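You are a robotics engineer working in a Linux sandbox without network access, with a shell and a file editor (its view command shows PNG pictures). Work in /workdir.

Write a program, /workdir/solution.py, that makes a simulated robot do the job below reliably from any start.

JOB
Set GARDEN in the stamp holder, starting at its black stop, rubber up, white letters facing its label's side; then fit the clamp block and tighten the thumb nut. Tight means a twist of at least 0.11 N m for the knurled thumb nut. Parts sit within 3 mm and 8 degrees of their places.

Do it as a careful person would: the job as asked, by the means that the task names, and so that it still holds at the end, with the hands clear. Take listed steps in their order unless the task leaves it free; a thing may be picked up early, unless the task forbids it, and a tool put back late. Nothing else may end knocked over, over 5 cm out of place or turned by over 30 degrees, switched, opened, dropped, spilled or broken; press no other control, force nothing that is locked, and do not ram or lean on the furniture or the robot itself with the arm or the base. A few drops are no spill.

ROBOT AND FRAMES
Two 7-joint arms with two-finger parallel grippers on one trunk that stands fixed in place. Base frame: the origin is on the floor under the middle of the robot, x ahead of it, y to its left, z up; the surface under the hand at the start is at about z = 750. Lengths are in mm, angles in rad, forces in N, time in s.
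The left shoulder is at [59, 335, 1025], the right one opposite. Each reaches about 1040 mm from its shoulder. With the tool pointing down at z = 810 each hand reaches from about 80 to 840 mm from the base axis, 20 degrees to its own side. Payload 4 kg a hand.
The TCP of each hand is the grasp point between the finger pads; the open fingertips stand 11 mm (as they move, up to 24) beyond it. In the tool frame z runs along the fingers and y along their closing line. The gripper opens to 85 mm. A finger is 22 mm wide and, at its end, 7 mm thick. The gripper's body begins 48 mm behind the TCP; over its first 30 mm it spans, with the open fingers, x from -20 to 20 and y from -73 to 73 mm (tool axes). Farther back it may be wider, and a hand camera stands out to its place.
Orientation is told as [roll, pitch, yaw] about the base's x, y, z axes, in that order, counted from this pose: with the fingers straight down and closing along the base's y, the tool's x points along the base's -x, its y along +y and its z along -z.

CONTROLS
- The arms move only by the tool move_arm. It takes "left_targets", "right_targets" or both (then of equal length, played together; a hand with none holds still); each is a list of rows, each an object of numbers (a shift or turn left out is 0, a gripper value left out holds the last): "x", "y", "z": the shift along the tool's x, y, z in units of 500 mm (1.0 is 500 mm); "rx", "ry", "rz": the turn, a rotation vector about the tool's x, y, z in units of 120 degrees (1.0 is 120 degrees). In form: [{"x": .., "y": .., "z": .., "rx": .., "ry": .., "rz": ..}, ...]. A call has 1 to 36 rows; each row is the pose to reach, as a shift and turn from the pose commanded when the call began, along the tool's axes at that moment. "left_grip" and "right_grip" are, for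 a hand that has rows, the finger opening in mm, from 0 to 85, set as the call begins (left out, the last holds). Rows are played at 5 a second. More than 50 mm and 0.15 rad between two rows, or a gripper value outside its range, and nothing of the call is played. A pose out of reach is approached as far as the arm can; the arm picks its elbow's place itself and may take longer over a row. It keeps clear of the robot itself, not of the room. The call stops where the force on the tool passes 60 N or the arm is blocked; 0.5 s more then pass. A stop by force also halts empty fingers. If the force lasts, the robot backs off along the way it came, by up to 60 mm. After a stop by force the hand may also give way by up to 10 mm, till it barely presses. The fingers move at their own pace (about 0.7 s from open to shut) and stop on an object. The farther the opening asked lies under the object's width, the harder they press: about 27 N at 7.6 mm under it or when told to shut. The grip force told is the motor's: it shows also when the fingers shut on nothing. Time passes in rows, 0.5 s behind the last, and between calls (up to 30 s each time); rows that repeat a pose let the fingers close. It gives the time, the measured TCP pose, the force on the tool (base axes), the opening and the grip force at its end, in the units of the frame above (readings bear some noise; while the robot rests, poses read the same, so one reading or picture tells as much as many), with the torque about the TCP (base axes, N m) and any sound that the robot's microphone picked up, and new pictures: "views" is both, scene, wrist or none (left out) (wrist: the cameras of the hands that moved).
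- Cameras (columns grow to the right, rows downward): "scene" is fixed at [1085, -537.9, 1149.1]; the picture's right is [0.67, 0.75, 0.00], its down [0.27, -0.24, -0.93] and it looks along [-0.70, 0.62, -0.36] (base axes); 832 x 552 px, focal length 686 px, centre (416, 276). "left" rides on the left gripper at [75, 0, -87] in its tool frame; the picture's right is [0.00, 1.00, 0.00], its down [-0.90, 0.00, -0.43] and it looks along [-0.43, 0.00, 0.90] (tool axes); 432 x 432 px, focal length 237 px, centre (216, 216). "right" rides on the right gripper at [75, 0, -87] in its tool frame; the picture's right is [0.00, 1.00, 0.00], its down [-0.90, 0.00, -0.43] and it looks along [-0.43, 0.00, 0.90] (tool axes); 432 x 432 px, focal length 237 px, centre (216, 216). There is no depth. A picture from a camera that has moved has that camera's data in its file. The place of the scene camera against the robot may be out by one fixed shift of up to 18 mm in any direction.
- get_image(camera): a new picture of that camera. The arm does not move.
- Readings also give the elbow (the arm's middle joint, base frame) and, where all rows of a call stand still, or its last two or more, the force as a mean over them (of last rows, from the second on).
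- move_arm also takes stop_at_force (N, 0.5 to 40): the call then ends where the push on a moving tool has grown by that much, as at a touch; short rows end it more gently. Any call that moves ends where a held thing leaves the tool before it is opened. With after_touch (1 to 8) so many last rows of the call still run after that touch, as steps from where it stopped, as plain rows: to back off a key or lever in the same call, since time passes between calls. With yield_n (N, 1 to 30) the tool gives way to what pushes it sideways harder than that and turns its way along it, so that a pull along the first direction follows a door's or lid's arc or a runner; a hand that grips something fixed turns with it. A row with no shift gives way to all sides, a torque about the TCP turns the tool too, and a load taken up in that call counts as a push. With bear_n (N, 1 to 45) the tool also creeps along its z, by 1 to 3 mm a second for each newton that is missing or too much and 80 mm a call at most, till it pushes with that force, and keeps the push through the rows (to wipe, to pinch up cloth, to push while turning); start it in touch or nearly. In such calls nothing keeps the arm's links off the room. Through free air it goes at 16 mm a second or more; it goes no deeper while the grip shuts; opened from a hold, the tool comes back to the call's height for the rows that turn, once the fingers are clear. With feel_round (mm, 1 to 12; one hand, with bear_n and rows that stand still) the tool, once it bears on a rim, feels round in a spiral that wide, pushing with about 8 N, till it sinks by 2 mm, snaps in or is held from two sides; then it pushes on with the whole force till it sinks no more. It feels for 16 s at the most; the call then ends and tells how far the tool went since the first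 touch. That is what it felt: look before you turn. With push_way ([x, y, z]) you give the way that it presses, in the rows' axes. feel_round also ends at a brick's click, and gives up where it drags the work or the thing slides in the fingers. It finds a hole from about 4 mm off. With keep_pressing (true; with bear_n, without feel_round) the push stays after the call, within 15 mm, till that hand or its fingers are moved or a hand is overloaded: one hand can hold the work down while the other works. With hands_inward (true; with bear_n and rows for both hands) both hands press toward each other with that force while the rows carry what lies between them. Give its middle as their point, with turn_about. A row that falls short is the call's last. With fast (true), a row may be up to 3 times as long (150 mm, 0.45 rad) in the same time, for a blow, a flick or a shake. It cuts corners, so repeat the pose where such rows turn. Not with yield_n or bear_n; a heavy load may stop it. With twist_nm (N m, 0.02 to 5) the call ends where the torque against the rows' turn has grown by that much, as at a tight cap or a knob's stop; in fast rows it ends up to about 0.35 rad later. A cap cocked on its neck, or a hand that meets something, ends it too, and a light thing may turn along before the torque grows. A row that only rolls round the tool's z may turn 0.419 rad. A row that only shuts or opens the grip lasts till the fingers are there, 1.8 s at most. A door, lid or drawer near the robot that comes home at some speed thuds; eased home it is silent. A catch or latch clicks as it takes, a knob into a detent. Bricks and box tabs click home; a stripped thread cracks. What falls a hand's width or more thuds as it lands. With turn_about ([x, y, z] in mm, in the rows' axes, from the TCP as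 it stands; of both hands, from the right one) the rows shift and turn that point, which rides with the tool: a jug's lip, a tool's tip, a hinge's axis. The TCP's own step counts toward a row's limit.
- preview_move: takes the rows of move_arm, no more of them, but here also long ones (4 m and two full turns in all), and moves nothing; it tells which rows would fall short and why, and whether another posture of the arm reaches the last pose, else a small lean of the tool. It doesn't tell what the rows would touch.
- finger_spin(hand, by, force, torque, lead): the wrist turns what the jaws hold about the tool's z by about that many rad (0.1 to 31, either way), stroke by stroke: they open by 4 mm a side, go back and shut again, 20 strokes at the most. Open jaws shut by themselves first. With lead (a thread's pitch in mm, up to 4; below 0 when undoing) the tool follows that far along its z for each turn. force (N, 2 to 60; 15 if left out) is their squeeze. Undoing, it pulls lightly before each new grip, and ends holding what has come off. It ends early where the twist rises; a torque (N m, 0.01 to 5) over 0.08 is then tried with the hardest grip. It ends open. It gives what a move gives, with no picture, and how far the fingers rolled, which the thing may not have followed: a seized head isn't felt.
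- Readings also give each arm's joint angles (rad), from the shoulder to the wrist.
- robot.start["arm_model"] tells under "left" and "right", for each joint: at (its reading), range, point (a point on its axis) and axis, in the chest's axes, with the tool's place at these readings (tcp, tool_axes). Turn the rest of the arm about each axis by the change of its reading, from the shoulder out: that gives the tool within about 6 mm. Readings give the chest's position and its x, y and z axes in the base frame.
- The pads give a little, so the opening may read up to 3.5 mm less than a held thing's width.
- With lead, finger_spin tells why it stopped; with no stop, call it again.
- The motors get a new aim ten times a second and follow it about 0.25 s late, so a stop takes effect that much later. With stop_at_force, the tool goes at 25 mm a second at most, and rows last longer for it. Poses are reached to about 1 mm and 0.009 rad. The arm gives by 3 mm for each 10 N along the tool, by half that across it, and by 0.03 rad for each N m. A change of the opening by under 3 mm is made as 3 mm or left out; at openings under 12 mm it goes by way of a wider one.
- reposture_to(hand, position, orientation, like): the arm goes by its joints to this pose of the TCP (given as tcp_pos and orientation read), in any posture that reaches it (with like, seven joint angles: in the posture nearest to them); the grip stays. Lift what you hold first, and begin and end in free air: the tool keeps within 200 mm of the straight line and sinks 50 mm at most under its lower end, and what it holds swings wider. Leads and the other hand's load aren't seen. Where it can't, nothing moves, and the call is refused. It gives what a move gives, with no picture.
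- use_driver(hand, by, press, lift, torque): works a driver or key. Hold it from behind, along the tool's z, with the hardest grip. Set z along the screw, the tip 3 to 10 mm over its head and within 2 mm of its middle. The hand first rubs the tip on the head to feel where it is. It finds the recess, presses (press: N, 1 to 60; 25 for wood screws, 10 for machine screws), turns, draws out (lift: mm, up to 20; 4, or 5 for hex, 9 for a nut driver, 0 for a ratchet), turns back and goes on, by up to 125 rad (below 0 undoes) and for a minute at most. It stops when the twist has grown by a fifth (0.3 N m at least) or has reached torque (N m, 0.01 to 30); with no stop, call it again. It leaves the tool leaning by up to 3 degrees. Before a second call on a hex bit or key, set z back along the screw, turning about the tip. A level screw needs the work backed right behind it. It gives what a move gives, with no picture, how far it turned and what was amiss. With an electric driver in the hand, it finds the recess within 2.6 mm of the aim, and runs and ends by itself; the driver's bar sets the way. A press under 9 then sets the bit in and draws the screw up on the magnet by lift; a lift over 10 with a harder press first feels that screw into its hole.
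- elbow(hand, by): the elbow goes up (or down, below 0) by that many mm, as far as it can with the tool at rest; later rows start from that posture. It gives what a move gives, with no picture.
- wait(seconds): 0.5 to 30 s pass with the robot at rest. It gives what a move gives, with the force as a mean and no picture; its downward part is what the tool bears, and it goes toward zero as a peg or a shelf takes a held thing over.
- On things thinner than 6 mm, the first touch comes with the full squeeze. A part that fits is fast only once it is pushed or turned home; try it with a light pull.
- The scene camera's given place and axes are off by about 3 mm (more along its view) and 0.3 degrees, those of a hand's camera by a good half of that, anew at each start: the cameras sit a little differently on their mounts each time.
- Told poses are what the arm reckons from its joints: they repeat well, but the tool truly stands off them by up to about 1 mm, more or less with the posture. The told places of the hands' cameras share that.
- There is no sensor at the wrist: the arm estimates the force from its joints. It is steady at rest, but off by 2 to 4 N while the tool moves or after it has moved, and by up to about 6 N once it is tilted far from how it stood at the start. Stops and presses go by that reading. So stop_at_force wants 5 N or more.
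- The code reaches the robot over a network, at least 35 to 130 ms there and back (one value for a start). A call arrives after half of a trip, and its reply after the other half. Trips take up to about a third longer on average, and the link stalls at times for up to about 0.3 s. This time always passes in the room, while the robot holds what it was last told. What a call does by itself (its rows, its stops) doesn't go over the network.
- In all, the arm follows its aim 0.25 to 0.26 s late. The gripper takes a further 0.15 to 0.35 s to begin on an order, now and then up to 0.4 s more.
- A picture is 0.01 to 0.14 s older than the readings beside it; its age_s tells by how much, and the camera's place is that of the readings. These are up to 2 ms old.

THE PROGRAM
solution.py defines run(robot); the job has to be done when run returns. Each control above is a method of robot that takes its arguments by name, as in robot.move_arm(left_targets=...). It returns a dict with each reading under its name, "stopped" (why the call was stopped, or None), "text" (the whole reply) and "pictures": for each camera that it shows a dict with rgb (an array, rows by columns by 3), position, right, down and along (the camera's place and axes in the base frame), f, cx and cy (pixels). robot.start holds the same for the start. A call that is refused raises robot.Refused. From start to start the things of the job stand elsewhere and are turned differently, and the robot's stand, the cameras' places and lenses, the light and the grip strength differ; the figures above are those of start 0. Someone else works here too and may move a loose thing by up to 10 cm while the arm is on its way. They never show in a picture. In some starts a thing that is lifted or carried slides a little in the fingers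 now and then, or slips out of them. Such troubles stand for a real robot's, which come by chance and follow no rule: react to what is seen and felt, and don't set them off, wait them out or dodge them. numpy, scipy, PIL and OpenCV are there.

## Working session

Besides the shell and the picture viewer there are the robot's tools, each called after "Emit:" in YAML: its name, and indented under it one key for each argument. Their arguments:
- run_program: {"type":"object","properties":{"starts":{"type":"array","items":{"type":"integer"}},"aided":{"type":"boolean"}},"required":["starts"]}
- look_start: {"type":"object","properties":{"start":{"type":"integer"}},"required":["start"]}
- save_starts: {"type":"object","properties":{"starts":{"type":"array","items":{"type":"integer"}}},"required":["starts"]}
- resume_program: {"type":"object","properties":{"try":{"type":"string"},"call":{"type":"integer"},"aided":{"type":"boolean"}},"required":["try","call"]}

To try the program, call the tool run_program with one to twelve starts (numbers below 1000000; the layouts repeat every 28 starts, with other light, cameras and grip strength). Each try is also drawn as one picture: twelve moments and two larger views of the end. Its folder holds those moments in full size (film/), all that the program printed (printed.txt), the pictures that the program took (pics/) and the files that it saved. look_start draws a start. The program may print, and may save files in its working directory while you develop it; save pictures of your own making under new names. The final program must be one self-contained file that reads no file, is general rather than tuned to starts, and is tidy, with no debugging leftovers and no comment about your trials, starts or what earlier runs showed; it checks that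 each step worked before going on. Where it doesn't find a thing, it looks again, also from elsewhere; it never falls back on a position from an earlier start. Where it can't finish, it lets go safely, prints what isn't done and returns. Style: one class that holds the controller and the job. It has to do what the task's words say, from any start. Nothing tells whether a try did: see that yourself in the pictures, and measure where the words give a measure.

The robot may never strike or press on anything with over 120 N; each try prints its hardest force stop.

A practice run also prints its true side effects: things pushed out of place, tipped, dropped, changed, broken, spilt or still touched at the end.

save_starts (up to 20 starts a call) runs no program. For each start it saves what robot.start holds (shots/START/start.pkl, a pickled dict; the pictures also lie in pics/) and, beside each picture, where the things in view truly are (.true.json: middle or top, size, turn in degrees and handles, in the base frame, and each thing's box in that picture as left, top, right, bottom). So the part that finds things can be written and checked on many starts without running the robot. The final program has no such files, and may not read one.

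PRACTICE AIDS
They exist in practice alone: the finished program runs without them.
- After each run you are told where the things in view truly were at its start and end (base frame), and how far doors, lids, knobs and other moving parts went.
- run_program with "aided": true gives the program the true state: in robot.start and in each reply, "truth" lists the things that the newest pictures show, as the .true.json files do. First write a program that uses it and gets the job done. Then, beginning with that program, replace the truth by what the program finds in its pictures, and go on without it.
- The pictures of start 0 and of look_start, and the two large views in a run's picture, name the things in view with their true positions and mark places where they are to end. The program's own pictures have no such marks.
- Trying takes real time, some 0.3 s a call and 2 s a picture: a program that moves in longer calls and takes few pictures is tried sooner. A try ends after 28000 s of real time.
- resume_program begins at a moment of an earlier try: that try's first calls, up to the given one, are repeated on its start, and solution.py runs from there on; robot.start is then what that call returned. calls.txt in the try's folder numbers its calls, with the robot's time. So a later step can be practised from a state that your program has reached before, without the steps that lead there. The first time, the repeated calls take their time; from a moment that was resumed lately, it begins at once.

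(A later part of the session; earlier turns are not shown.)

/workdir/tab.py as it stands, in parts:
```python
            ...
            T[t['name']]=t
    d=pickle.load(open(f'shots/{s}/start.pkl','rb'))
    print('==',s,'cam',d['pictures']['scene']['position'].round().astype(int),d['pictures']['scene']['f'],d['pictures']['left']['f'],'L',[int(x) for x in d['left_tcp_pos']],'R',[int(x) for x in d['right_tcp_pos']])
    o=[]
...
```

```bash
cd /workdir; mkdir -p v; cat > mont.py <<'E'
import json,pickle,sys,numpy as np,cv2
def crop(s,name,cam='scene',pad=12,H=260):
    d=pickle.load(open(f'shots/{s}/start.pkl','rb'))
    im=d['pictures'][cam]['rgb'][:,:,::-1]
    for t in json.load(open(f'shots/{s}/pics/000_{cam}.true.json'))['things']:
        if t['name']==name:
            l,tp,r,b=t['box']
            c=im[max(0,tp-pad):b+pad,max(0,l-pad):r+pad]
            k=min(H/c.shape[0],520/c.shape[1])
            c=cv2.resize(c,None,fx=k,fy=k,interpolation=cv2.INTER_CUBIC)
            o=np.zeros((H,520,3),np.uint8);o[:c.shape[0],:c.shape[1]]=c[:H,:520]
            cv2.putText(o,str(s),(3,18),0,0.6,(0,255,255),2)
            return o
    return np.zeros((H,520,3),np.uint8)
ims=[crop(s,'stamp holder') for s in [0,1,2,3,4,5,6,8,10,13,26,24]]
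cv2.imwrite('v/a.png',np.vstack([np.hstack(ims[i:i+3]) for i in range(0,12,3)]))
E
python3 mont.py
```

```text
(no output)
```

View /workdir/v/a.png

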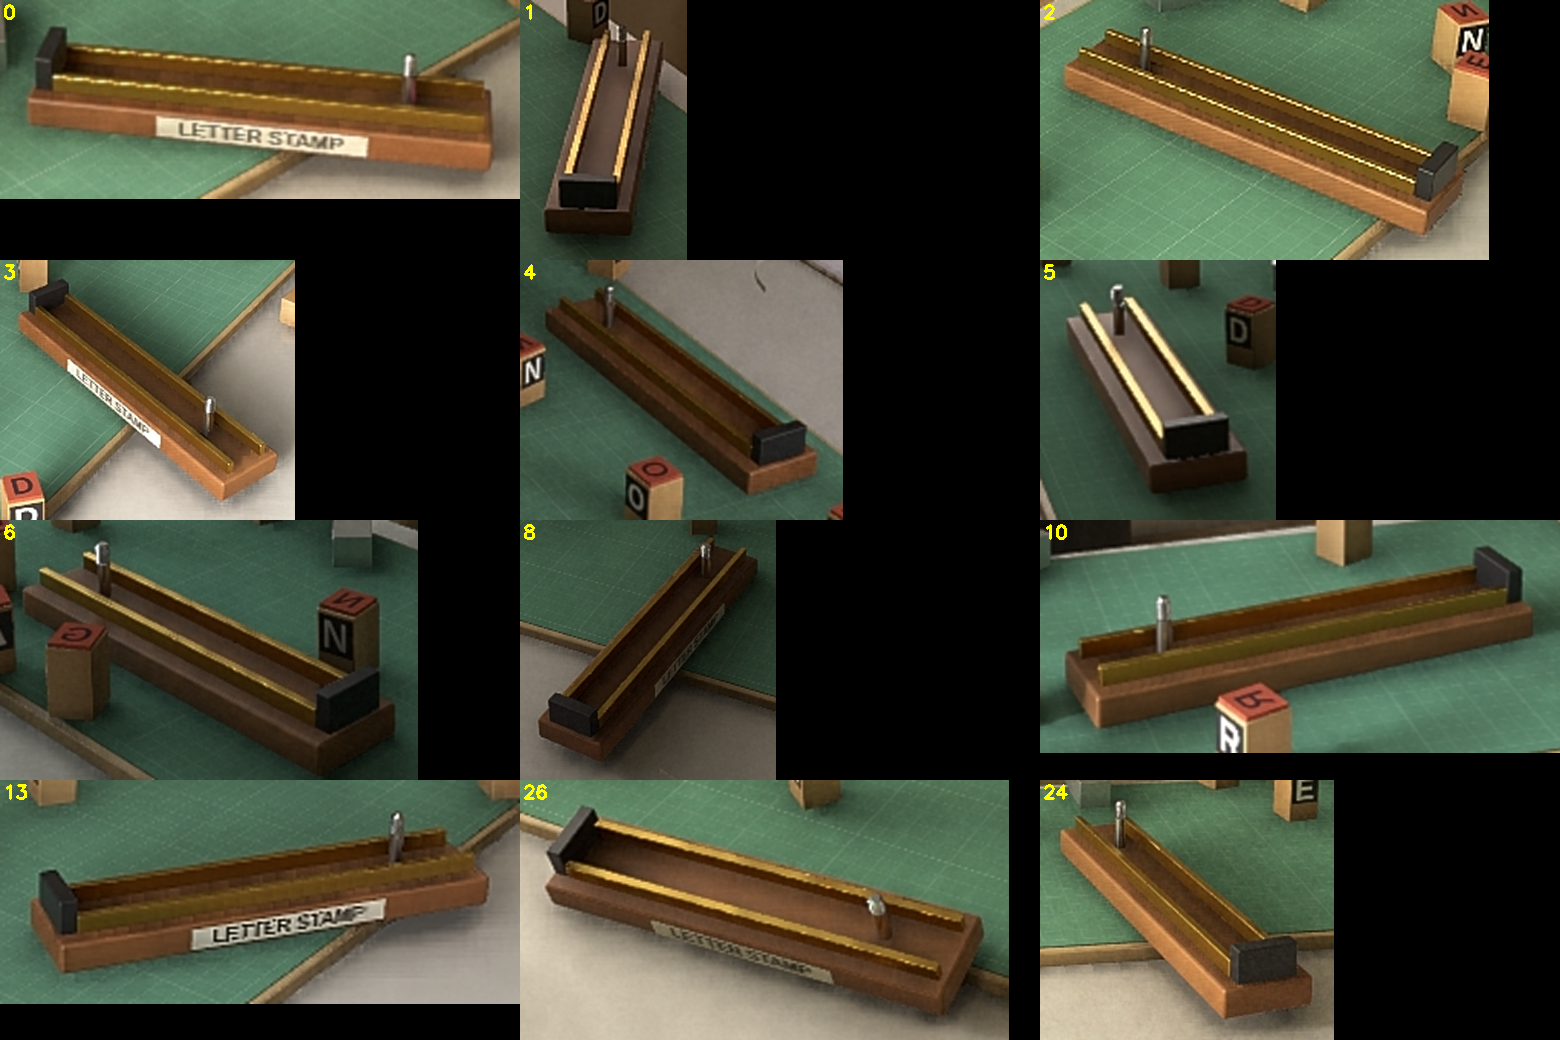

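```bash
cd /workdir; cat > base.py <<'E'
import numpy as np, pickle
from scipy.spatial.transform import Rotation as Rot
R0=np.diag([-1.,1,-1])
def rpy(o): return Rot.from_euler('xyz',o).as_matrix()@R0
def Rz(a): return Rot.from_euler('z',a).as_matrix()
class B:
    def __init__(s,robot):
        s.r=robot; s.last=robot.start; s.shots=[]
        s.truth={t['name']:t for t in robot.start.get('truth',[])}
    def upd(s,o):
        if 'left_tcp_pos' in o: s.last=o
        for t in o.get('truth',[]) or []: s.truth[t['name']]=t
        return o
    def pose(s,h): return np.array(s.last[h+'_tcp_pos']),rpy(s.last[h+'_orientation'])
    def go(s,h,p,R=None,step=40,grip=None,dyaw=None,**kw):
        p0,Ra=s.pose(h)
        if R is None: R=Ra
        d=Ra.T@(np.array(p,float)-p0); rv=Rot.from_matrix(Ra.T@R).as_rotvec()
        n=int(max(1,np.ceil(np.linalg.norm(d)/step),np.ceil(np.linalg.norm(rv)/0.14)))
        n=min(n,36)
        rows=[dict(zip(['x','y','z','rx','ry','rz'],map(float,np.r_[d/500,rv/np.radians(120)]*(i+1)/n))) for i in range(n)]
        a={h+'_targets':rows}
        if grip is not None: a[h+'_grip']=grip
        return s.upd(s.r.move_arm(**a,**kw))
    def shot(s,h,tag=''):
        o=s.upd(s.r.get_image(camera=h)); pic=o['pictures'][h]
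        s.shots.append(dict(tag=tag,cam=h,pic=pic,read={k:v for k,v in s.last.items() if k not in('pictures','text','truth','arm_model')},truth=dict(s.truth)))
        return pic
    def save(s,n='shots.pkl'): pickle.dump(s.shots,open(n,'wb'))
    def aim(s,target,yaw,dist,pitch=0.):
        # TCP pose that has the target at the picture's centre
        R=Rz(yaw)@Rot.from_euler('y',pitch).as_matrix()@R0
        c=np.array([75,0,-87.])+dist*np.array([-0.43,0,0.903])
        return np.array(target)-R@c,R
E
cat > e1.py <<'E'
def run(robot):
    b=B(robot); h='right'
    T=b.truth
    print(robot.start['truth'][0])
    o=robot.get_image(camera='right'); print(o.keys()); print(o['text'])
    H=np.array(T['stamp holder']['centre']); y=np.radians(T['stamp holder']['yaw'])
    ax=np.array([np.cos(y),np.sin(y),0])
    def v(tag,t,yaw,dist,pitch=0):
        p,R=b.aim(t,yaw,dist,pitch)
        o=b.go(h,p,R); print(tag,p.round(1),o['right_tcp_pos'],o['right_orientation'],o['right_joint angles'],o['stopped'],o['t'])
        b.shot(h,tag)
    v('h0',H,0,230); v('h1',H,0,170); v('stop',H-ax*70,0,165); v('stud',H+ax*60,0,165)
    v('h2',H,0.6,175); v('h3',H,1.2,175);v('stud',H+ax*60,1.2,165);v('stop',H-ax*70,1.2,165)
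    v('h4',H,0,230)
    for n in ['clamp block','knurled thumb nut','letter d block','letter r block','letter o block']:
        c=np.array(T[n]['centre']); c[2]=780
        v(n,c,0,160)
    print(b.last['text'])
    b.save()
E
cat base.py e1.py > solution.py
```

```text
(no output)
```

Emit:
run_program:
  starts: [0]
  aided: true

```text
start 0: the program ran to its end; ended at 24 s after 29 calls; force stops 0; side effects: none; picture: runs/004_start0/film.png
truly, at the start (base frame, mm): stamp holder middle [679.0, -134.0, 779.0], turned 38.0 degrees; letter g block middle [693.0, 43.0, 775.0], turned -22.0 degrees; letter a block middle [608.0, 256.0, 766.0], turned 118.0 degrees; letter r block middle [528.0, -82.0, 775.0], turned 137.0 degrees; letter d block middle [483.0, -125.0, 775.0], turned 22.0 degrees; letter e block middle [671.0, 215.0, 775.0], turned 66.0 degrees; letter n block middle [568.0, 92.0, 775.0], turned -73.0 degrees; clamp block middle [541.0, -184.0, 767.0], turned -33.0 degrees; knurled thumb nut middle [688.0, -273.0, 765.0], turned -167.0 degrees; letter o block middle [578.0, -239.0, 775.0], turned -86.0 degrees; letter s block middle [577.0, 166.0, 775.0], turned -86.0 degrees; letter t block middle [643.0, -309.0, 775.0], turned -83.0 degrees; green craft board middle [587.0, -69.0, 754.0], turned -90.0 degrees
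truly, at the end (base frame, mm): stamp holder middle [679.0, -134.0, 779.0], turned 38.0 degrees; letter g block middle [693.0, 43.0, 775.0], turned -22.0 degrees; letter a block middle [608.0, 256.0, 766.0], turned 118.0 degrees; letter r block middle [528.0, -82.0, 775.0], turned 137.0 degrees; letter d block middle [483.0, -125.0, 775.0], turned 22.0 degrees; letter e block middle [671.0, 215.0, 775.0], turned 66.0 degrees; letter n block middle [568.0, 92.0, 775.0], turned -73.0 degrees; clamp block middle [541.0, -184.0, 767.0], turned -33.0 degrees; knurled thumb nut middle [688.0, -273.0, 765.0], turned -167.0 degrees; letter o block middle [578.0, -239.0, 775.0], turned -86.0 degrees; letter t block middle [643.0, -309.0, 775.0], turned -83.0 degrees; green craft board middle [587.0, -69.0, 754.0], turned -90.0 degrees; wide script tape roll middle [825.0, -301.0, 770.0], turned -121.0 degrees; double-sided tape roll middle [788.0, -388.0, 754.0], turned 177.0 degrees; bead page marker middle [843.0, -88.0, 755.0], turned to 0.4 degrees (shut -100.0, open 100.0); playground photo middle [861.0, -358.0, 751.0], its own corners [[799.0, -331.0, 751.0], [813.0, -406.0, 751.0], [923.0, -385.0, 751.0], [909.0, -310.0, 751.0]], 100% lying open
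truly, parts that move: bead page marker turns from -100 (shut) to 100 (open) degrees: 0.4 at the start, 0.4 to 0.4 on the way, 0.4 at the end; bead page marker turns from -100 (shut) to 100 (open) degrees: 0.4 at the start, 0.4 to 0.4 on the way, 0.4 at the end; bead page marker turns from -100 (shut) to 100 (open) degrees: 0.4 at the start, 0.4 to 0.4 on the way, 0.4 at the end
, 844.6] [0.004, 0.002, 0.0] [-0.009, 1.18, -1.016, 0.878, 0.911, 1.438, 2.431] None 4.8
stop [ 627.9 -177.1  841. ] [628.9, -176.0, 841.3] [0.0, 0.002, 0.0] [-0.168, 1.082, -1.03, 1.208, 0.899, 1.311, 2.334] None 6.5
stud [730.3 -97.1 841. ] [730.1, -97.0, 839.7] [0.0, 0.004, 0.0] [0.208, 1.318, -0.949, 0.374, 0.904, 1.602, 2.634] None 8.2
h2 [ 678.8 -134.1  850. ] [679.6, -134.4, 850.7] [-0.003, -0.007, 0.6] [-0.023, 1.185, -1.073, 0.89, 0.965, 1.457, 3.005] None 10.1
h3 [ 678.9 -134.2  850. ] [678.2, -135.1, 851.2] [-0.003, -0.002, 0.759] [-0.058, 1.398, -1.639, 0.888, 1.484, 1.731, 3.058] None 12.5
stud [727.7 -93.3 841. ] [679.0, -134.5, 850.9] [-0.003, -0.002, 0.757] [-0.044, 1.457, -1.791, 0.883, 1.625, 1.81, 3.056] None 13.4
stop [ 625.3 -173.3  841. ] [677.8, -135.4, 850.6] [-0.005, -0.002, 0.768] [-0.049, 1.457, -1.789, 0.892, 1.623, 1.81, 3.06] None 14.3
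h4 [ 655.1 -134.   899.7] [655.5, -134.3, 899.4] [0.001, -0.004, -0.004] [-0.077, 1.319, -1.66, 0.942, 1.417, 1.784, 2.246] None 16.1
clamp block [ 547.2 -184.   837.5] [545.9, -184.5, 837.7] [0.0, 0.004, 0.0] [-0.339, 1.395, -1.684, 1.552, 1.391, 1.688, 1.906] None 17.7
knurled thumb nut [ 694.2 -273.   837.5] [695.0, -272.4, 837.6] [0.002, 0.01, 0.005] [-0.297, 1.421, -1.648, 0.942, 1.485, 1.726, 2.487] None 19.3
letter d block [ 489.2 -125.   837.5] [489.2, -124.6, 835.5] [-0.004, -0.011, 0.004] [-0.227, 1.381, -1.686, 1.684, 1.379, 1.663, 1.669] None 21.5
letter r block [534.2 -82.  837.5] [535.2, -82.6, 836.8] [0.002, 0.005, -0.005] [-0.11, 1.391, -1.658, 1.442, 1.398, 1.679, 1.787] None 22.6
letter o block [ 584.2 -239.   837.5] [583.4, -238.6, 838.4] [0.003, -0.002, -0.003] [-0.422, 1.412, -1.695, 1.464, 1.424, 1.707, 2.077] None 24.2
t: 24.2
left_tcp_pos: [432.5, 155.9, 1058.1]
left_orientation: [0.0, -0.004, 0.0]
left_wrist_force: [0.0, -1.5, 0.3]
left_ft_torque: [0.36, 0.11, 0.12]
left_width: 85.1
left_grip_force: 0.1
left_joint angles: [-0.272, 0.421, -1.054, 1.51, 0.37, 1.422, 2.342]
left_elbow: [219.0, 383.1, 1410.9]
right_tcp_pos: [583.4, -238.6, 838.4]
right_orientation: [0.003, -0.002, -0.003]
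right_wrist_force: [0.3, -1.4, -0.2]
right_ft_torque: [0.35, 0.08, 0.05]
right_width: 85.1
right_grip_force: 0.1
right_joint angles: [-0.422, 1.412, -1.695, 1.464, 1.424, 1.707, 2.077]
right_elbow: [433.2, -511.2, 1097.9]
right joints allow a turn about the tool's z of: [6.283, -0.873]
chest position: [0.1, 0.0, 1024.8]
chest axes: [[1.0, 0.0, 0.0], [0.0, 1.0, -0.0001], [0.0, 0.0001, 1.0]]
```

```bash
cd /workdir; ls runs/004_start0 runs/004_start0/pics | head -60; head -c 1500 runs/004_start0/printed.txt; cat > sheet.py <<'E'
import pickle,sys,cv2,numpy as np
S=pickle.load(open(sys.argv[1],'rb'))
idx=[int(i) for i in sys.argv[2].split(',')] if len(sys.argv)>2 else range(len(S))
k=float(sys.argv[3]) if len(sys.argv)>3 else 1
nc=int(sys.argv[4]) if len(sys.argv)>4 else 3
ims=[]
for i in idx:
    im=np.ascontiguousarray(S[i]['pic']['rgb'][:,:,::-1]); im=cv2.resize(im,(int(432*k),int(432*k)),interpolation=cv2.INTER_CUBIC)
    cv2.putText(im,f"{i} {S[i]['tag']}",(3,18),0,0.6,(0,255,255),2); ims.append(im)
while len(ims)%nc: ims.append(ims[0]*0)
cv2.imwrite('v/a.png',np.vstack([np.hstack(ims[i:i+nc]) for i in range(0,len(ims),nc)]))
E
python3 sheet.py runs/004_start0/shots.pkl 1,3,4,9,10,12 1.3
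```

```text
runs/004_start0:
calls.txt
film
film.png
pics
printed.txt
shots.pkl
solution.py

runs/004_start0/pics:
000_left.json
000_left.png
000_right.json
000_right.png
000_scene.json
000_scene.png
001_right.json
001_right.png
003_right.json
003_right.png
005_right.json
005_right.png
008_right.json
008_right.png
010_right.json
010_right.png
012_right.json
012_right.png
015_right.json
015_right.png
017_right.json
017_right.png
019_right.json
019_right.png
021_right.json
021_right.png
024_right.json
024_right.png
026_right.json
026_right.png
028_right.json
028_right.png
030_right.json
030_right.png
033_right.json
033_right.png
{'name': 'stamp holder', 'centre': [679.0, -134.0, 779.0], 'size': [200.0, 44.0, 40.0], 'yaw': 38.0, 'tilt': 0, 'foot_top_z': [759.0, 799.0]}
dict_keys(['stopped', 'text', 'taken', 'truth', 'pictures'])
taken
h0 [ 655.1 -134.   899.7] [655.0, -134.2, 900.4] [-0.002, -0.002, 0.0] [-0.026, 1.07, -1.026, 0.941, 0.855, 1.487, 2.402] None 3.0
h1 [ 680.9 -134.   845.5] [680.3, -133.6, 844.6] [0.004, 0.002, 0.0] [-0.009, 1.18, -1.016, 0.878, 0.911, 1.438, 2.431] None 4.8
stop [ 627.9 -177.1  841. ] [628.9, -176.0, 841.3] [0.0, 0.002, 0.0] [-0.168, 1.082, -1.03, 1.208, 0.899, 1.311, 2.334] None 6.5
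stud [730.3 -97.1 841. ] [730.1, -97.0, 839.7] [0.0, 0.004, 0.0] [0.208, 1.318, -0.949, 0.374, 0.904, 1.602, 2.634] None 8.2
h2 [ 678.8 -134.1  850. ] [679.6, -134.4, 850.7] [-0.003, -0.007, 0.6] [-0.023, 1.185, -1.073, 0.89, 0.965, 1.457, 3.005] None 10.1
h3 [ 678.9 -134.2  850. ] [678.2, -135.1, 851.2] [-0.003, -0.002, 0.759] [-0.058, 1.398, -1.639, 0.888, 1.484, 1.731, 3.058] None 12.5
stud [727.7 -93.3 841. ] [679.0, -134.5, 850.9] [-0.003, -0.002, 0.757] [-0.044, 1.457, -1.791, 0.883, 1.625, 1.81, 3.056] None 13.4
stop [ 625.3 -173.3  841. ] [677.8, -135.4, 850.6] [-0.005, -0.002, 0.768] [-0.049, 1.457, -1.789, 0.892, 1.623, 1.81, 3.06] None 14.3
h4 [ 655.1 -134.   899.7] [655.5, -134.3, 899.4] [0.001, -0.004, -0.004] [-0.077, 1.319, -1.66, 0.942, 1.417, 1.784, 2.246] None 16.1
clamp block [ 547.2 -184.   837.5] [545.9, -184.5, 837.7] [0.0, 0.004, 0.0] [-0.339, 1.395, -1.684, 1.552, 1
```

View /workdir/v/a.png

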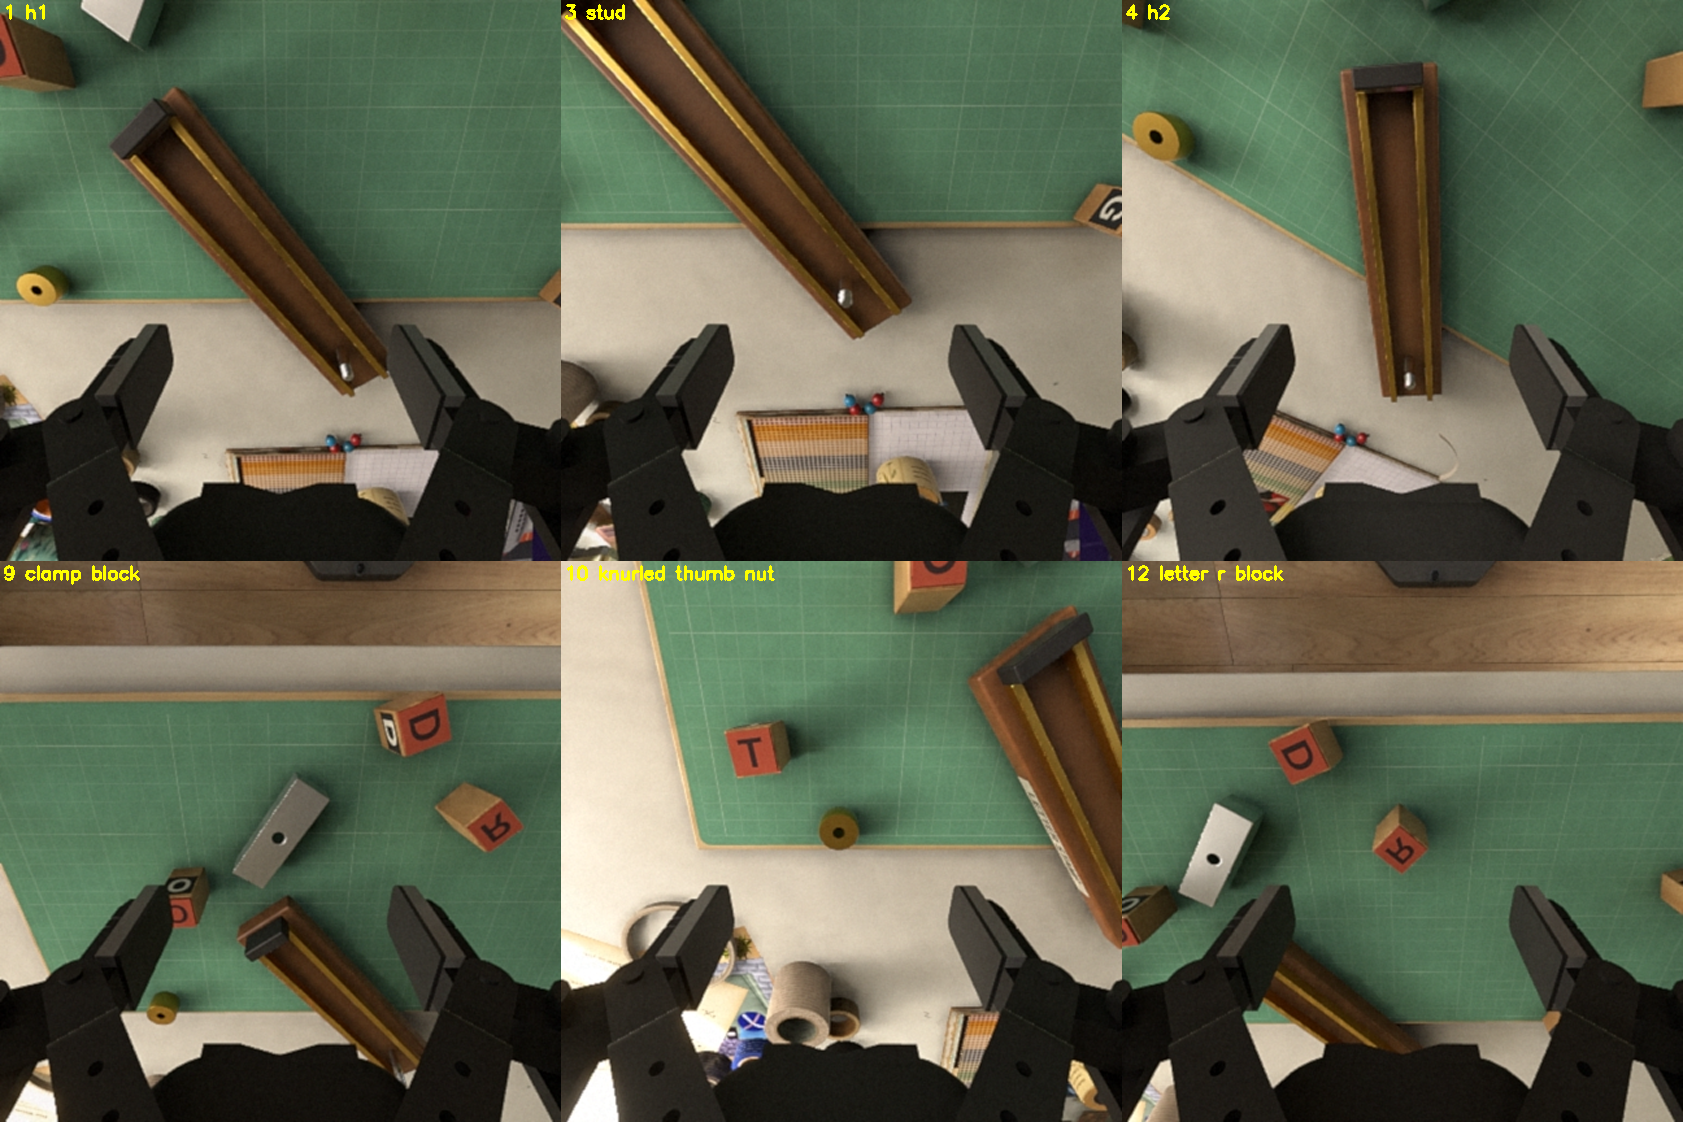

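View /workdir/runs/004_start0/film.png

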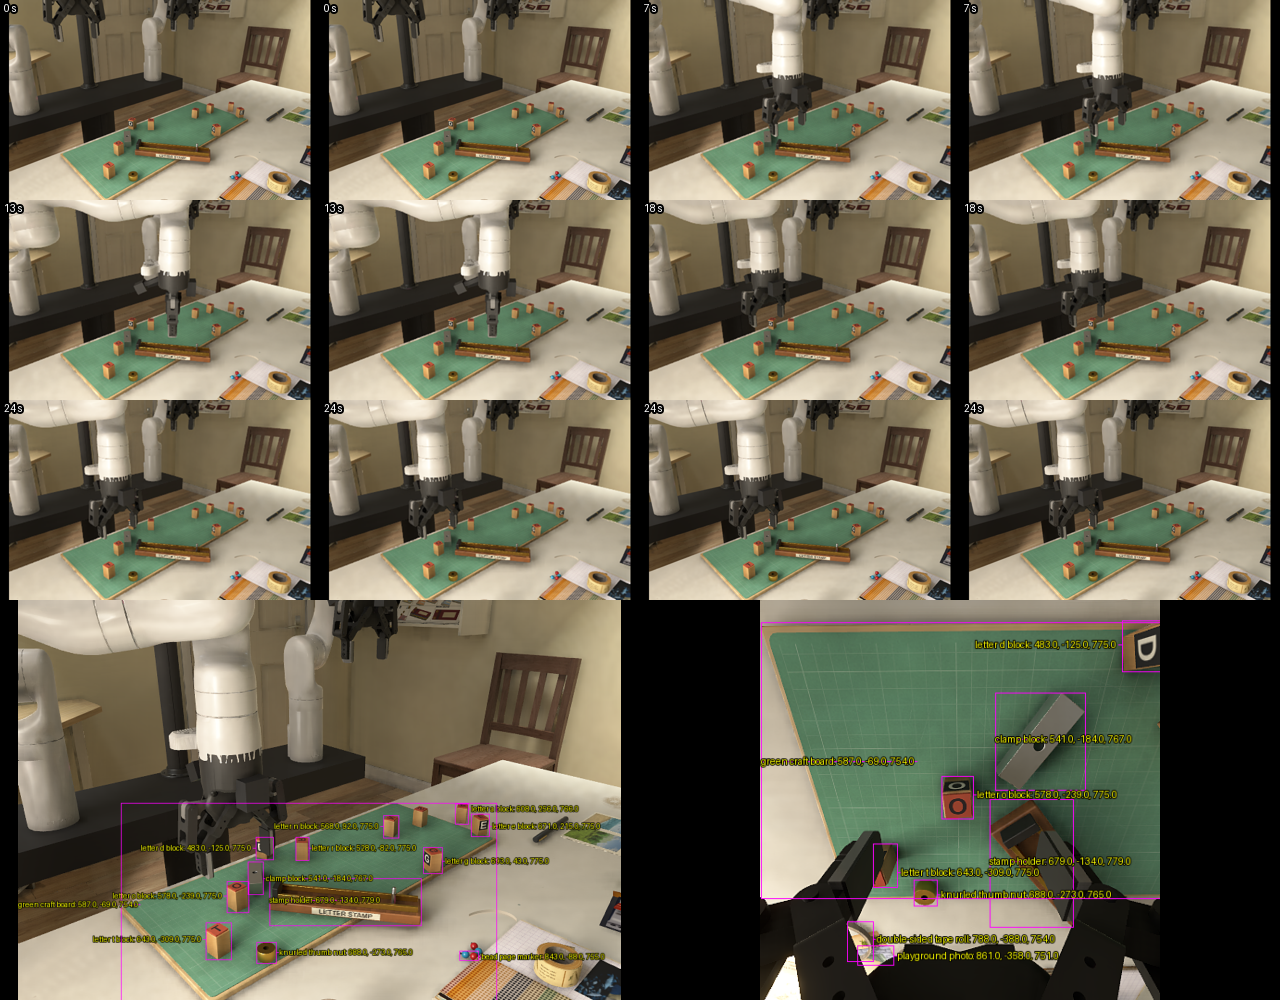

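```bash
cd /workdir; ls runs/004_start0/film; head -c 1200 runs/004_start0/calls.txt; python3 -c "
import cv2
import glob
for f in sorted(glob.glob('runs/004_start0/film/*')): print(f, cv2.imread(f).shape if f.endswith('g') else '')"
```

```text
00_0s.png
01_0s.png
02_7s.png
03_7s.png
04_13s.png
05_13s.png
06_18s.png
07_18s.png
08_24s.png
09_24s.png
10_24s.png
11_24s.png
1 0.1 s get_image
2 3.0 s move_arm
3 3.0 s get_image
4 4.8 s move_arm
5 4.8 s get_image
6 6.5 s move_arm
7 6.6 s get_image
8 8.2 s move_arm
9 8.3 s get_image
10 10.1 s move_arm
11 10.1 s get_image
12 12.5 s move_arm
13 12.6 s get_image
14 13.4 s move_arm
15 13.5 s get_image
16 14.3 s move_arm
17 14.3 s get_image
18 16.1 s move_arm
19 16.1 s get_image
20 17.7 s move_arm
21 17.7 s get_image
22 19.3 s move_arm
23 19.4 s get_image
24 21.5 s move_arm
25 21.6 s get_image
26 22.6 s move_arm
27 22.6 s get_image
28 24.2 s move_arm
29 24.3 s get_image
runs/004_start0/film/00_0s.png (400, 640, 3)
runs/004_start0/film/01_0s.png (400, 640, 3)
runs/004_start0/film/02_7s.png (400, 640, 3)
runs/004_start0/film/03_7s.png (400, 640, 3)
runs/004_start0/film/04_13s.png (400, 640, 3)
runs/004_start0/film/05_13s.png (400, 640, 3)
runs/004_start0/film/06_18s.png (400, 640, 3)
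runs/004_start0/film/07_18s.png (400, 640, 3)
runs/004_start0/film/08_24s.png (400, 640, 3)
runs/004_start0/film/09_24s.png (400, 640, 3)
runs/004_start0/film/10_24s.png (400, 640, 3)
runs/004_start0/film/11_24s.png (400, 640, 3)
```

```bash
cd /workdir; python3 -c "
import cv2,numpy as np,pickle
ims=[]
for s in range(40):
    d=pickle.load(open(f'shots/{s}/start.pkl','rb'))
    im=np.ascontiguousarray(d['pictures']['right']['rgb'][100:340,60:,::-1]); im=cv2.resize(im,(330,213),interpolation=cv2.INTER_AREA)
    cv2.putText(im,str(s),(3,18),0,0.6,(0,255,255),2); ims.append(im)
cv2.imwrite('v/a.png',np.vstack([np.hstack(ims[i:i+5]) for i in range(0,40,5)]))
"
```

```text
(no output)
```

View /workdir/v/a.png

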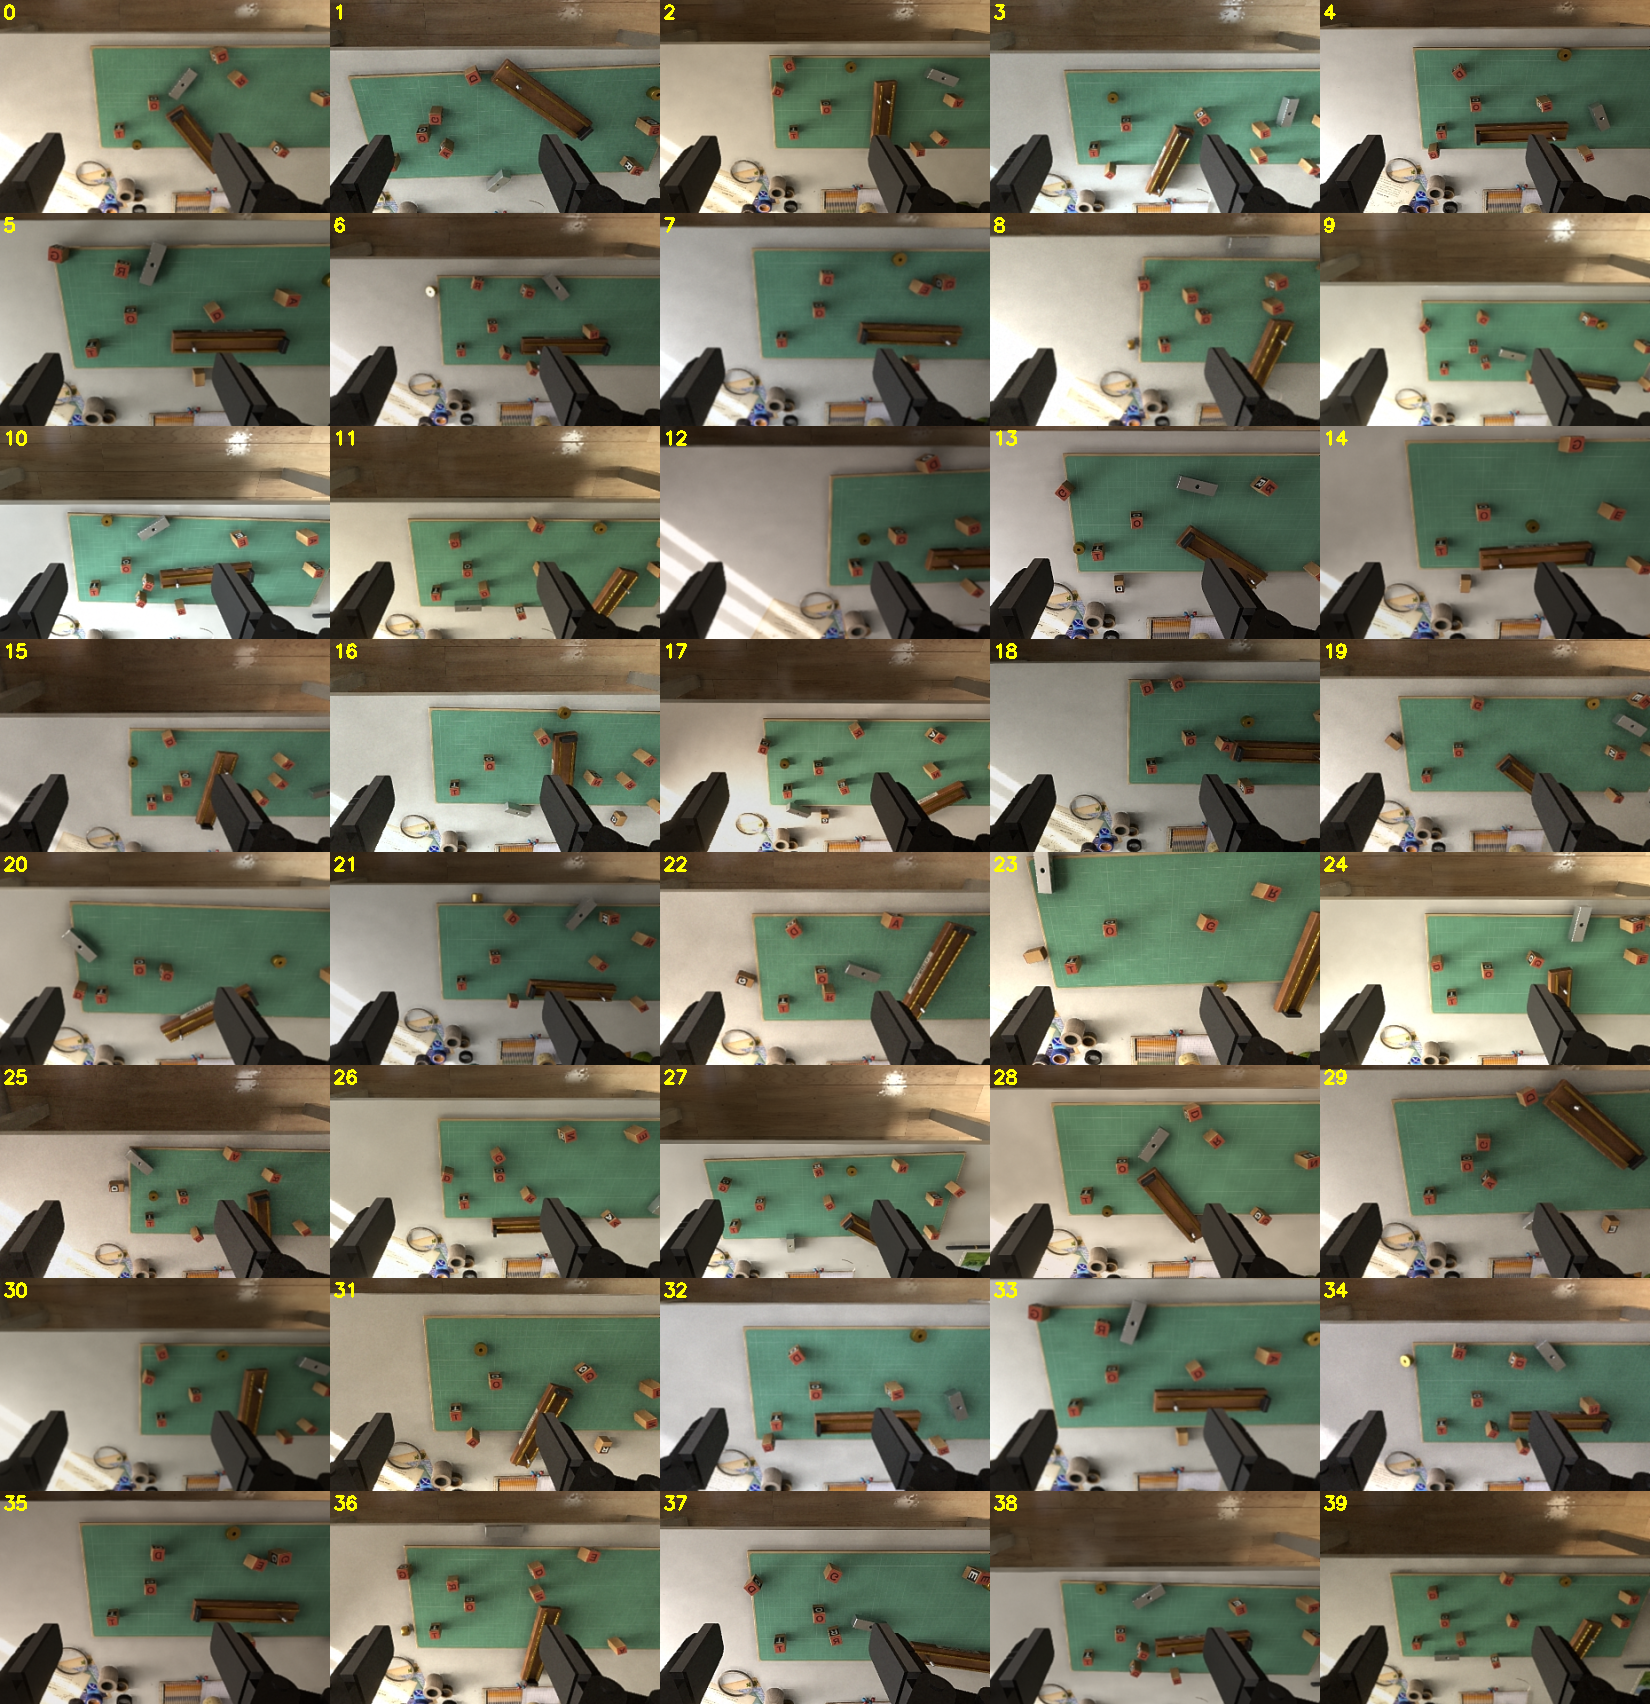

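```bash
cd /workdir; cat > e2.py <<'E'
def run(robot):
    b=B(robot); h='right'
    T=b.truth
    o=robot.preview_move(right_targets=[dict(x=-0.3),dict(x=-1.0,z=0.4),dict(rz=-0.6),dict(rz=1.2)]); print(o)
    o=robot.preview_move(right_targets=[dict(x=-0.3),dict(rz=1.2),dict(rz=2.4)]); print(o)
    P=np.array([600,-30,830.])
    b.go(h,P,R0)
    for i in range(4):
        p,R=b.pose(h); print('err',(p-P).round(2),Rot.from_matrix(R@R0.T).as_rotvec().round(4),b.last['t']); b.go(h,P,R0)
    for i in range(2):
        o=b.upd(robot.wait(seconds=0.5)); p,R=b.pose(h); print('wait',(p-P).round(2),Rot.from_matrix(R@R0.T).as_rotvec().round(4),o['right_wrist_force'])
    for w in [85,64,44,30,20,12,0]:
        b.go(h,[600,-30,795],R0,grip=w); b.upd(robot.wait(seconds=0.8))
        b.shot(h,f'w{w}')
        f0=b.last['right_wrist_force']
        o=b.go(h,[600,-30,762],R0,step=2,stop_at_force=5)
        print(w,o['right_width'],o['right_tcp_pos'],f0,o['right_wrist_force'],o['stopped'],o['t'])
        o=b.upd(robot.wait(seconds=0.5)); print('   ',o['right_tcp_pos'],o['right_wrist_force'])
        o=b.go(h,[600,-30,795],R0); print('   ',o['right_tcp_pos'],o['right_wrist_force'])
    b.go(h,[600,-30,880],R0,grip=85)
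    def v(tag,t,yaw,dist,pitch=0):
        p,R=b.aim(t,yaw,dist,pitch)
        o=b.go(h,p,R); o=b.go(h,p,R); print(tag,p.round(1),o['right_tcp_pos'],o['right_orientation'],o['right_joint angles'],o['stopped'],o['t'])
        b.shot(h,tag)
    H=np.array(T['stamp holder']['centre']); y=np.radians(T['stamp holder']['yaw'])
    ax=np.array([np.cos(y),np.sin(y),0])
    C=np.array(T['clamp block']['centre']); C[2]=785
    N=np.array(T['knurled thumb nut']['centre']); N[2]=775
    for yaw in [0.4,-0.9,-2.2,-3.5,-4.6]:
        v('stop',H-ax*55,yaw,165); v('stud',H+ax*45,yaw,165)
        v('clamp',C,yaw,150)
        if yaw>-4: v('nut',N,yaw,150)
    b.save()
E
cat base.py e2.py > solution.py
```

```text
(no output)
```

Emit:
run_program:
  starts: [0]
  aided: true

```text
start 0: the program ran to its end; ended at 114 s after 109 calls; force stops 0; side effects: none; picture: runs/005_start0/film.png
truly, at the start (base frame, mm): stamp holder middle [679.0, -134.0, 779.0], turned 38.0 degrees; letter g block middle [693.0, 43.0, 775.0], turned -22.0 degrees; letter a block middle [608.0, 256.0, 766.0], turned 118.0 degrees; letter r block middle [528.0, -82.0, 775.0], turned 137.0 degrees; letter d block middle [483.0, -125.0, 775.0], turned 22.0 degrees; letter e block middle [671.0, 215.0, 775.0], turned 66.0 degrees; letter n block middle [568.0, 92.0, 775.0], turned -73.0 degrees; clamp block middle [541.0, -184.0, 767.0], turned -33.0 degrees; knurled thumb nut middle [688.0, -273.0, 765.0], turned -167.0 degrees; letter o block middle [578.0, -239.0, 775.0], turned -86.0 degrees; letter s block middle [577.0, 166.0, 775.0], turned -86.0 degrees; letter t block middle [643.0, -309.0, 775.0], turned -83.0 degrees; green craft board middle [587.0, -69.0, 754.0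], turned -90.0 degrees
truly, at the end (base frame, mm): stamp holder middle [679.0, -134.0, 779.0], turned 38.0 degrees; letter g block middle [693.0, 43.0, 775.0], turned -22.0 degrees; letter a block middle [608.0, 256.0, 766.0], turned 118.0 degrees; letter r block middle [528.0, -82.0, 775.0], turned 137.0 degrees; letter d block middle [483.0, -125.0, 775.0], turned 22.0 degrees; letter e block middle [671.0, 215.0, 775.0], turned 66.0 degrees; letter n block middle [568.0, 92.0, 775.0], turned -73.0 degrees; clamp block middle [541.0, -184.0, 767.0], turned -33.0 degrees; knurled thumb nut middle [688.0, -273.0, 765.0], turned -167.0 degrees; letter o block middle [578.0, -239.0, 775.0], turned -86.0 degrees; green craft board middle [587.0, -69.0, 754.0], turned -90.0 degrees; letter t block middle [643.0, -309.0, 775.0], turned -83.0 degrees; letter s block middle [577.0, 166.0, 775.0], turned -86.0 degrees; wide script tape roll middle [825.0, -301.0, 770.0], turned -121.0 degrees; bead page marker middle [843.0, -88.0, 755.0], turned to 0.4 degrees (shut -100.0, open 100.0); bead page marker middle [842.0, -71.0, 755.0], turned to 0.4 degrees (shut -100.0, open 100.0)
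truly, parts that move: bead page marker turns from -100 (shut) to 100 (open) degrees: 0.4 at the start, 0.4 to 0.4 on the way, 0.4 at the end; bead page marker turns from -100 (shut) to 100 (open) degrees: 0.4 at the start, 0.4 to 0.4 on the way, 0.4 at the end; bead page marker turns from -100 (shut) to 100 (open) degrees: 0.4 at the start, 0.4 to 0.4 on the way, 0.4 at the end
.002, 0.398] [-0.134, 1.103, -1.03, 1.148, 0.908, 1.333, 2.738] None 60.7
stud [ 718.2 -104.7  841. ] [718.4, -103.9, 841.2] [0.0, 0.002, 0.398] [0.15, 1.276, -0.972, 0.525, 0.911, 1.553, 2.962] None 62.7
clamp [ 550.7 -179.9  833.4] [550.8, -179.9, 833.0] [0.0, -0.004, 0.403] [-0.258, 0.988, -1.063, 1.546, 0.918, 1.164, 2.55] None 66.7
nut [ 697.7 -268.9  823.4] [697.5, -269.2, 824.1] [0.0, -0.003, 0.403] [-0.246, 1.182, -1.005, 0.967, 0.922, 1.374, 3.004] None 69.2
stop [ 638.2 -171.   841. ] [638.5, -170.3, 840.7] [0.004, 0.009, -0.902] [-0.087, 1.019, -0.815, 1.162, 0.707, 1.232, 1.545] None 72.6
stud [ 717.  -109.5  841. ] [717.6, -109.9, 841.4] [0.0, -0.001, -0.904] [0.157, 1.223, -0.761, 0.569, 0.71, 1.491, 1.698] None 75.4
clamp [ 547.5 -192.2  833.4] [547.6, -193.2, 833.4] [-0.005, 0.0, -0.897] [-0.192, 0.867, -0.827, 1.566, 0.712, 1.038, 1.407] None 79.4
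nut [ 694.5 -281.2  823.4] [694.0, -280.7, 824.0] [-0.005, -0.005, -0.904] [-0.215, 1.108, -0.799, 0.988, 0.738, 1.295, 1.778] None 81.8
stop [ 633.3 -171.1  841. ] [633.1, -171.0, 840.2] [-0.002, 0.0, -2.195] [0.012, 0.932, -0.55, 1.194, 0.478, 1.14, 0.372] None 85.2
stud [ 712.1 -109.6  841. ] [712.3, -109.8, 842.5] [0.002, 0.002, -2.195] [0.195, 1.164, -0.511, 0.62, 0.471, 1.424, 0.459] None 87.4
clamp [ 534.8 -192.5  833.4] [535.1, -193.0, 833.6] [0.003, -0.004, -2.202] [-0.056, 0.752, -0.557, 1.621, 0.482, 0.909, 0.258] None 90.7
nut [ 681.8 -281.5  823.4] [681.8, -281.2, 823.8] [-0.004, -0.005, -2.194] [-0.152, 1.019, -0.553, 1.056, 0.503, 1.194, 0.585] None 93.2
stop [ 631.9 -166.4  841. ] [632.2, -165.3, 842.0] [-0.002, 0.002, 2.784] [0.15, 0.876, -0.262, 1.203, 0.227, 1.087, -0.784] None 97.4
stud [ 710.7 -104.9  841. ] [710.8, -105.0, 841.0] [0.0, 0.005, 2.784] [0.272, 1.133, -0.232, 0.628, 0.216, 1.391, -0.768] None 99.4
clamp [ 531.2 -180.3  833.4] [530.3, -180.5, 833.1] [0.002, -0.002, 2.784] [0.14, 0.693, -0.265, 1.63, 0.227, 0.85, -0.855] None 103.4
nut [ 678.2 -269.3  823.4] [678.3, -268.6, 823.8] [-0.002, 0.004, 2.784] [-0.01, 0.955, -0.241, 1.091, 0.22, 1.117, -0.585] None 105.8
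stop [ 635.2 -163.8  841. ] [635.3, -164.3, 840.9] [0.002, -0.003, 1.686] [0.283, 0.867, 0.012, 1.187, -0.014, 1.089, -1.723] None 108.8
stud [ 714.  -102.3  841. ] [713.8, -101.8, 841.7] [-0.002, 0.004, 1.686] [0.346, 1.138, 0.037, 0.593, -0.03, 1.41, -1.78] None 111.0
clamp [ 539.8 -173.6  833.4] [539.6, -172.6, 833.5] [0.007, 0.002, 1.684] [0.318, 0.693, 0.007, 1.59, -0.005, 0.864, -1.768] None 113.5
```

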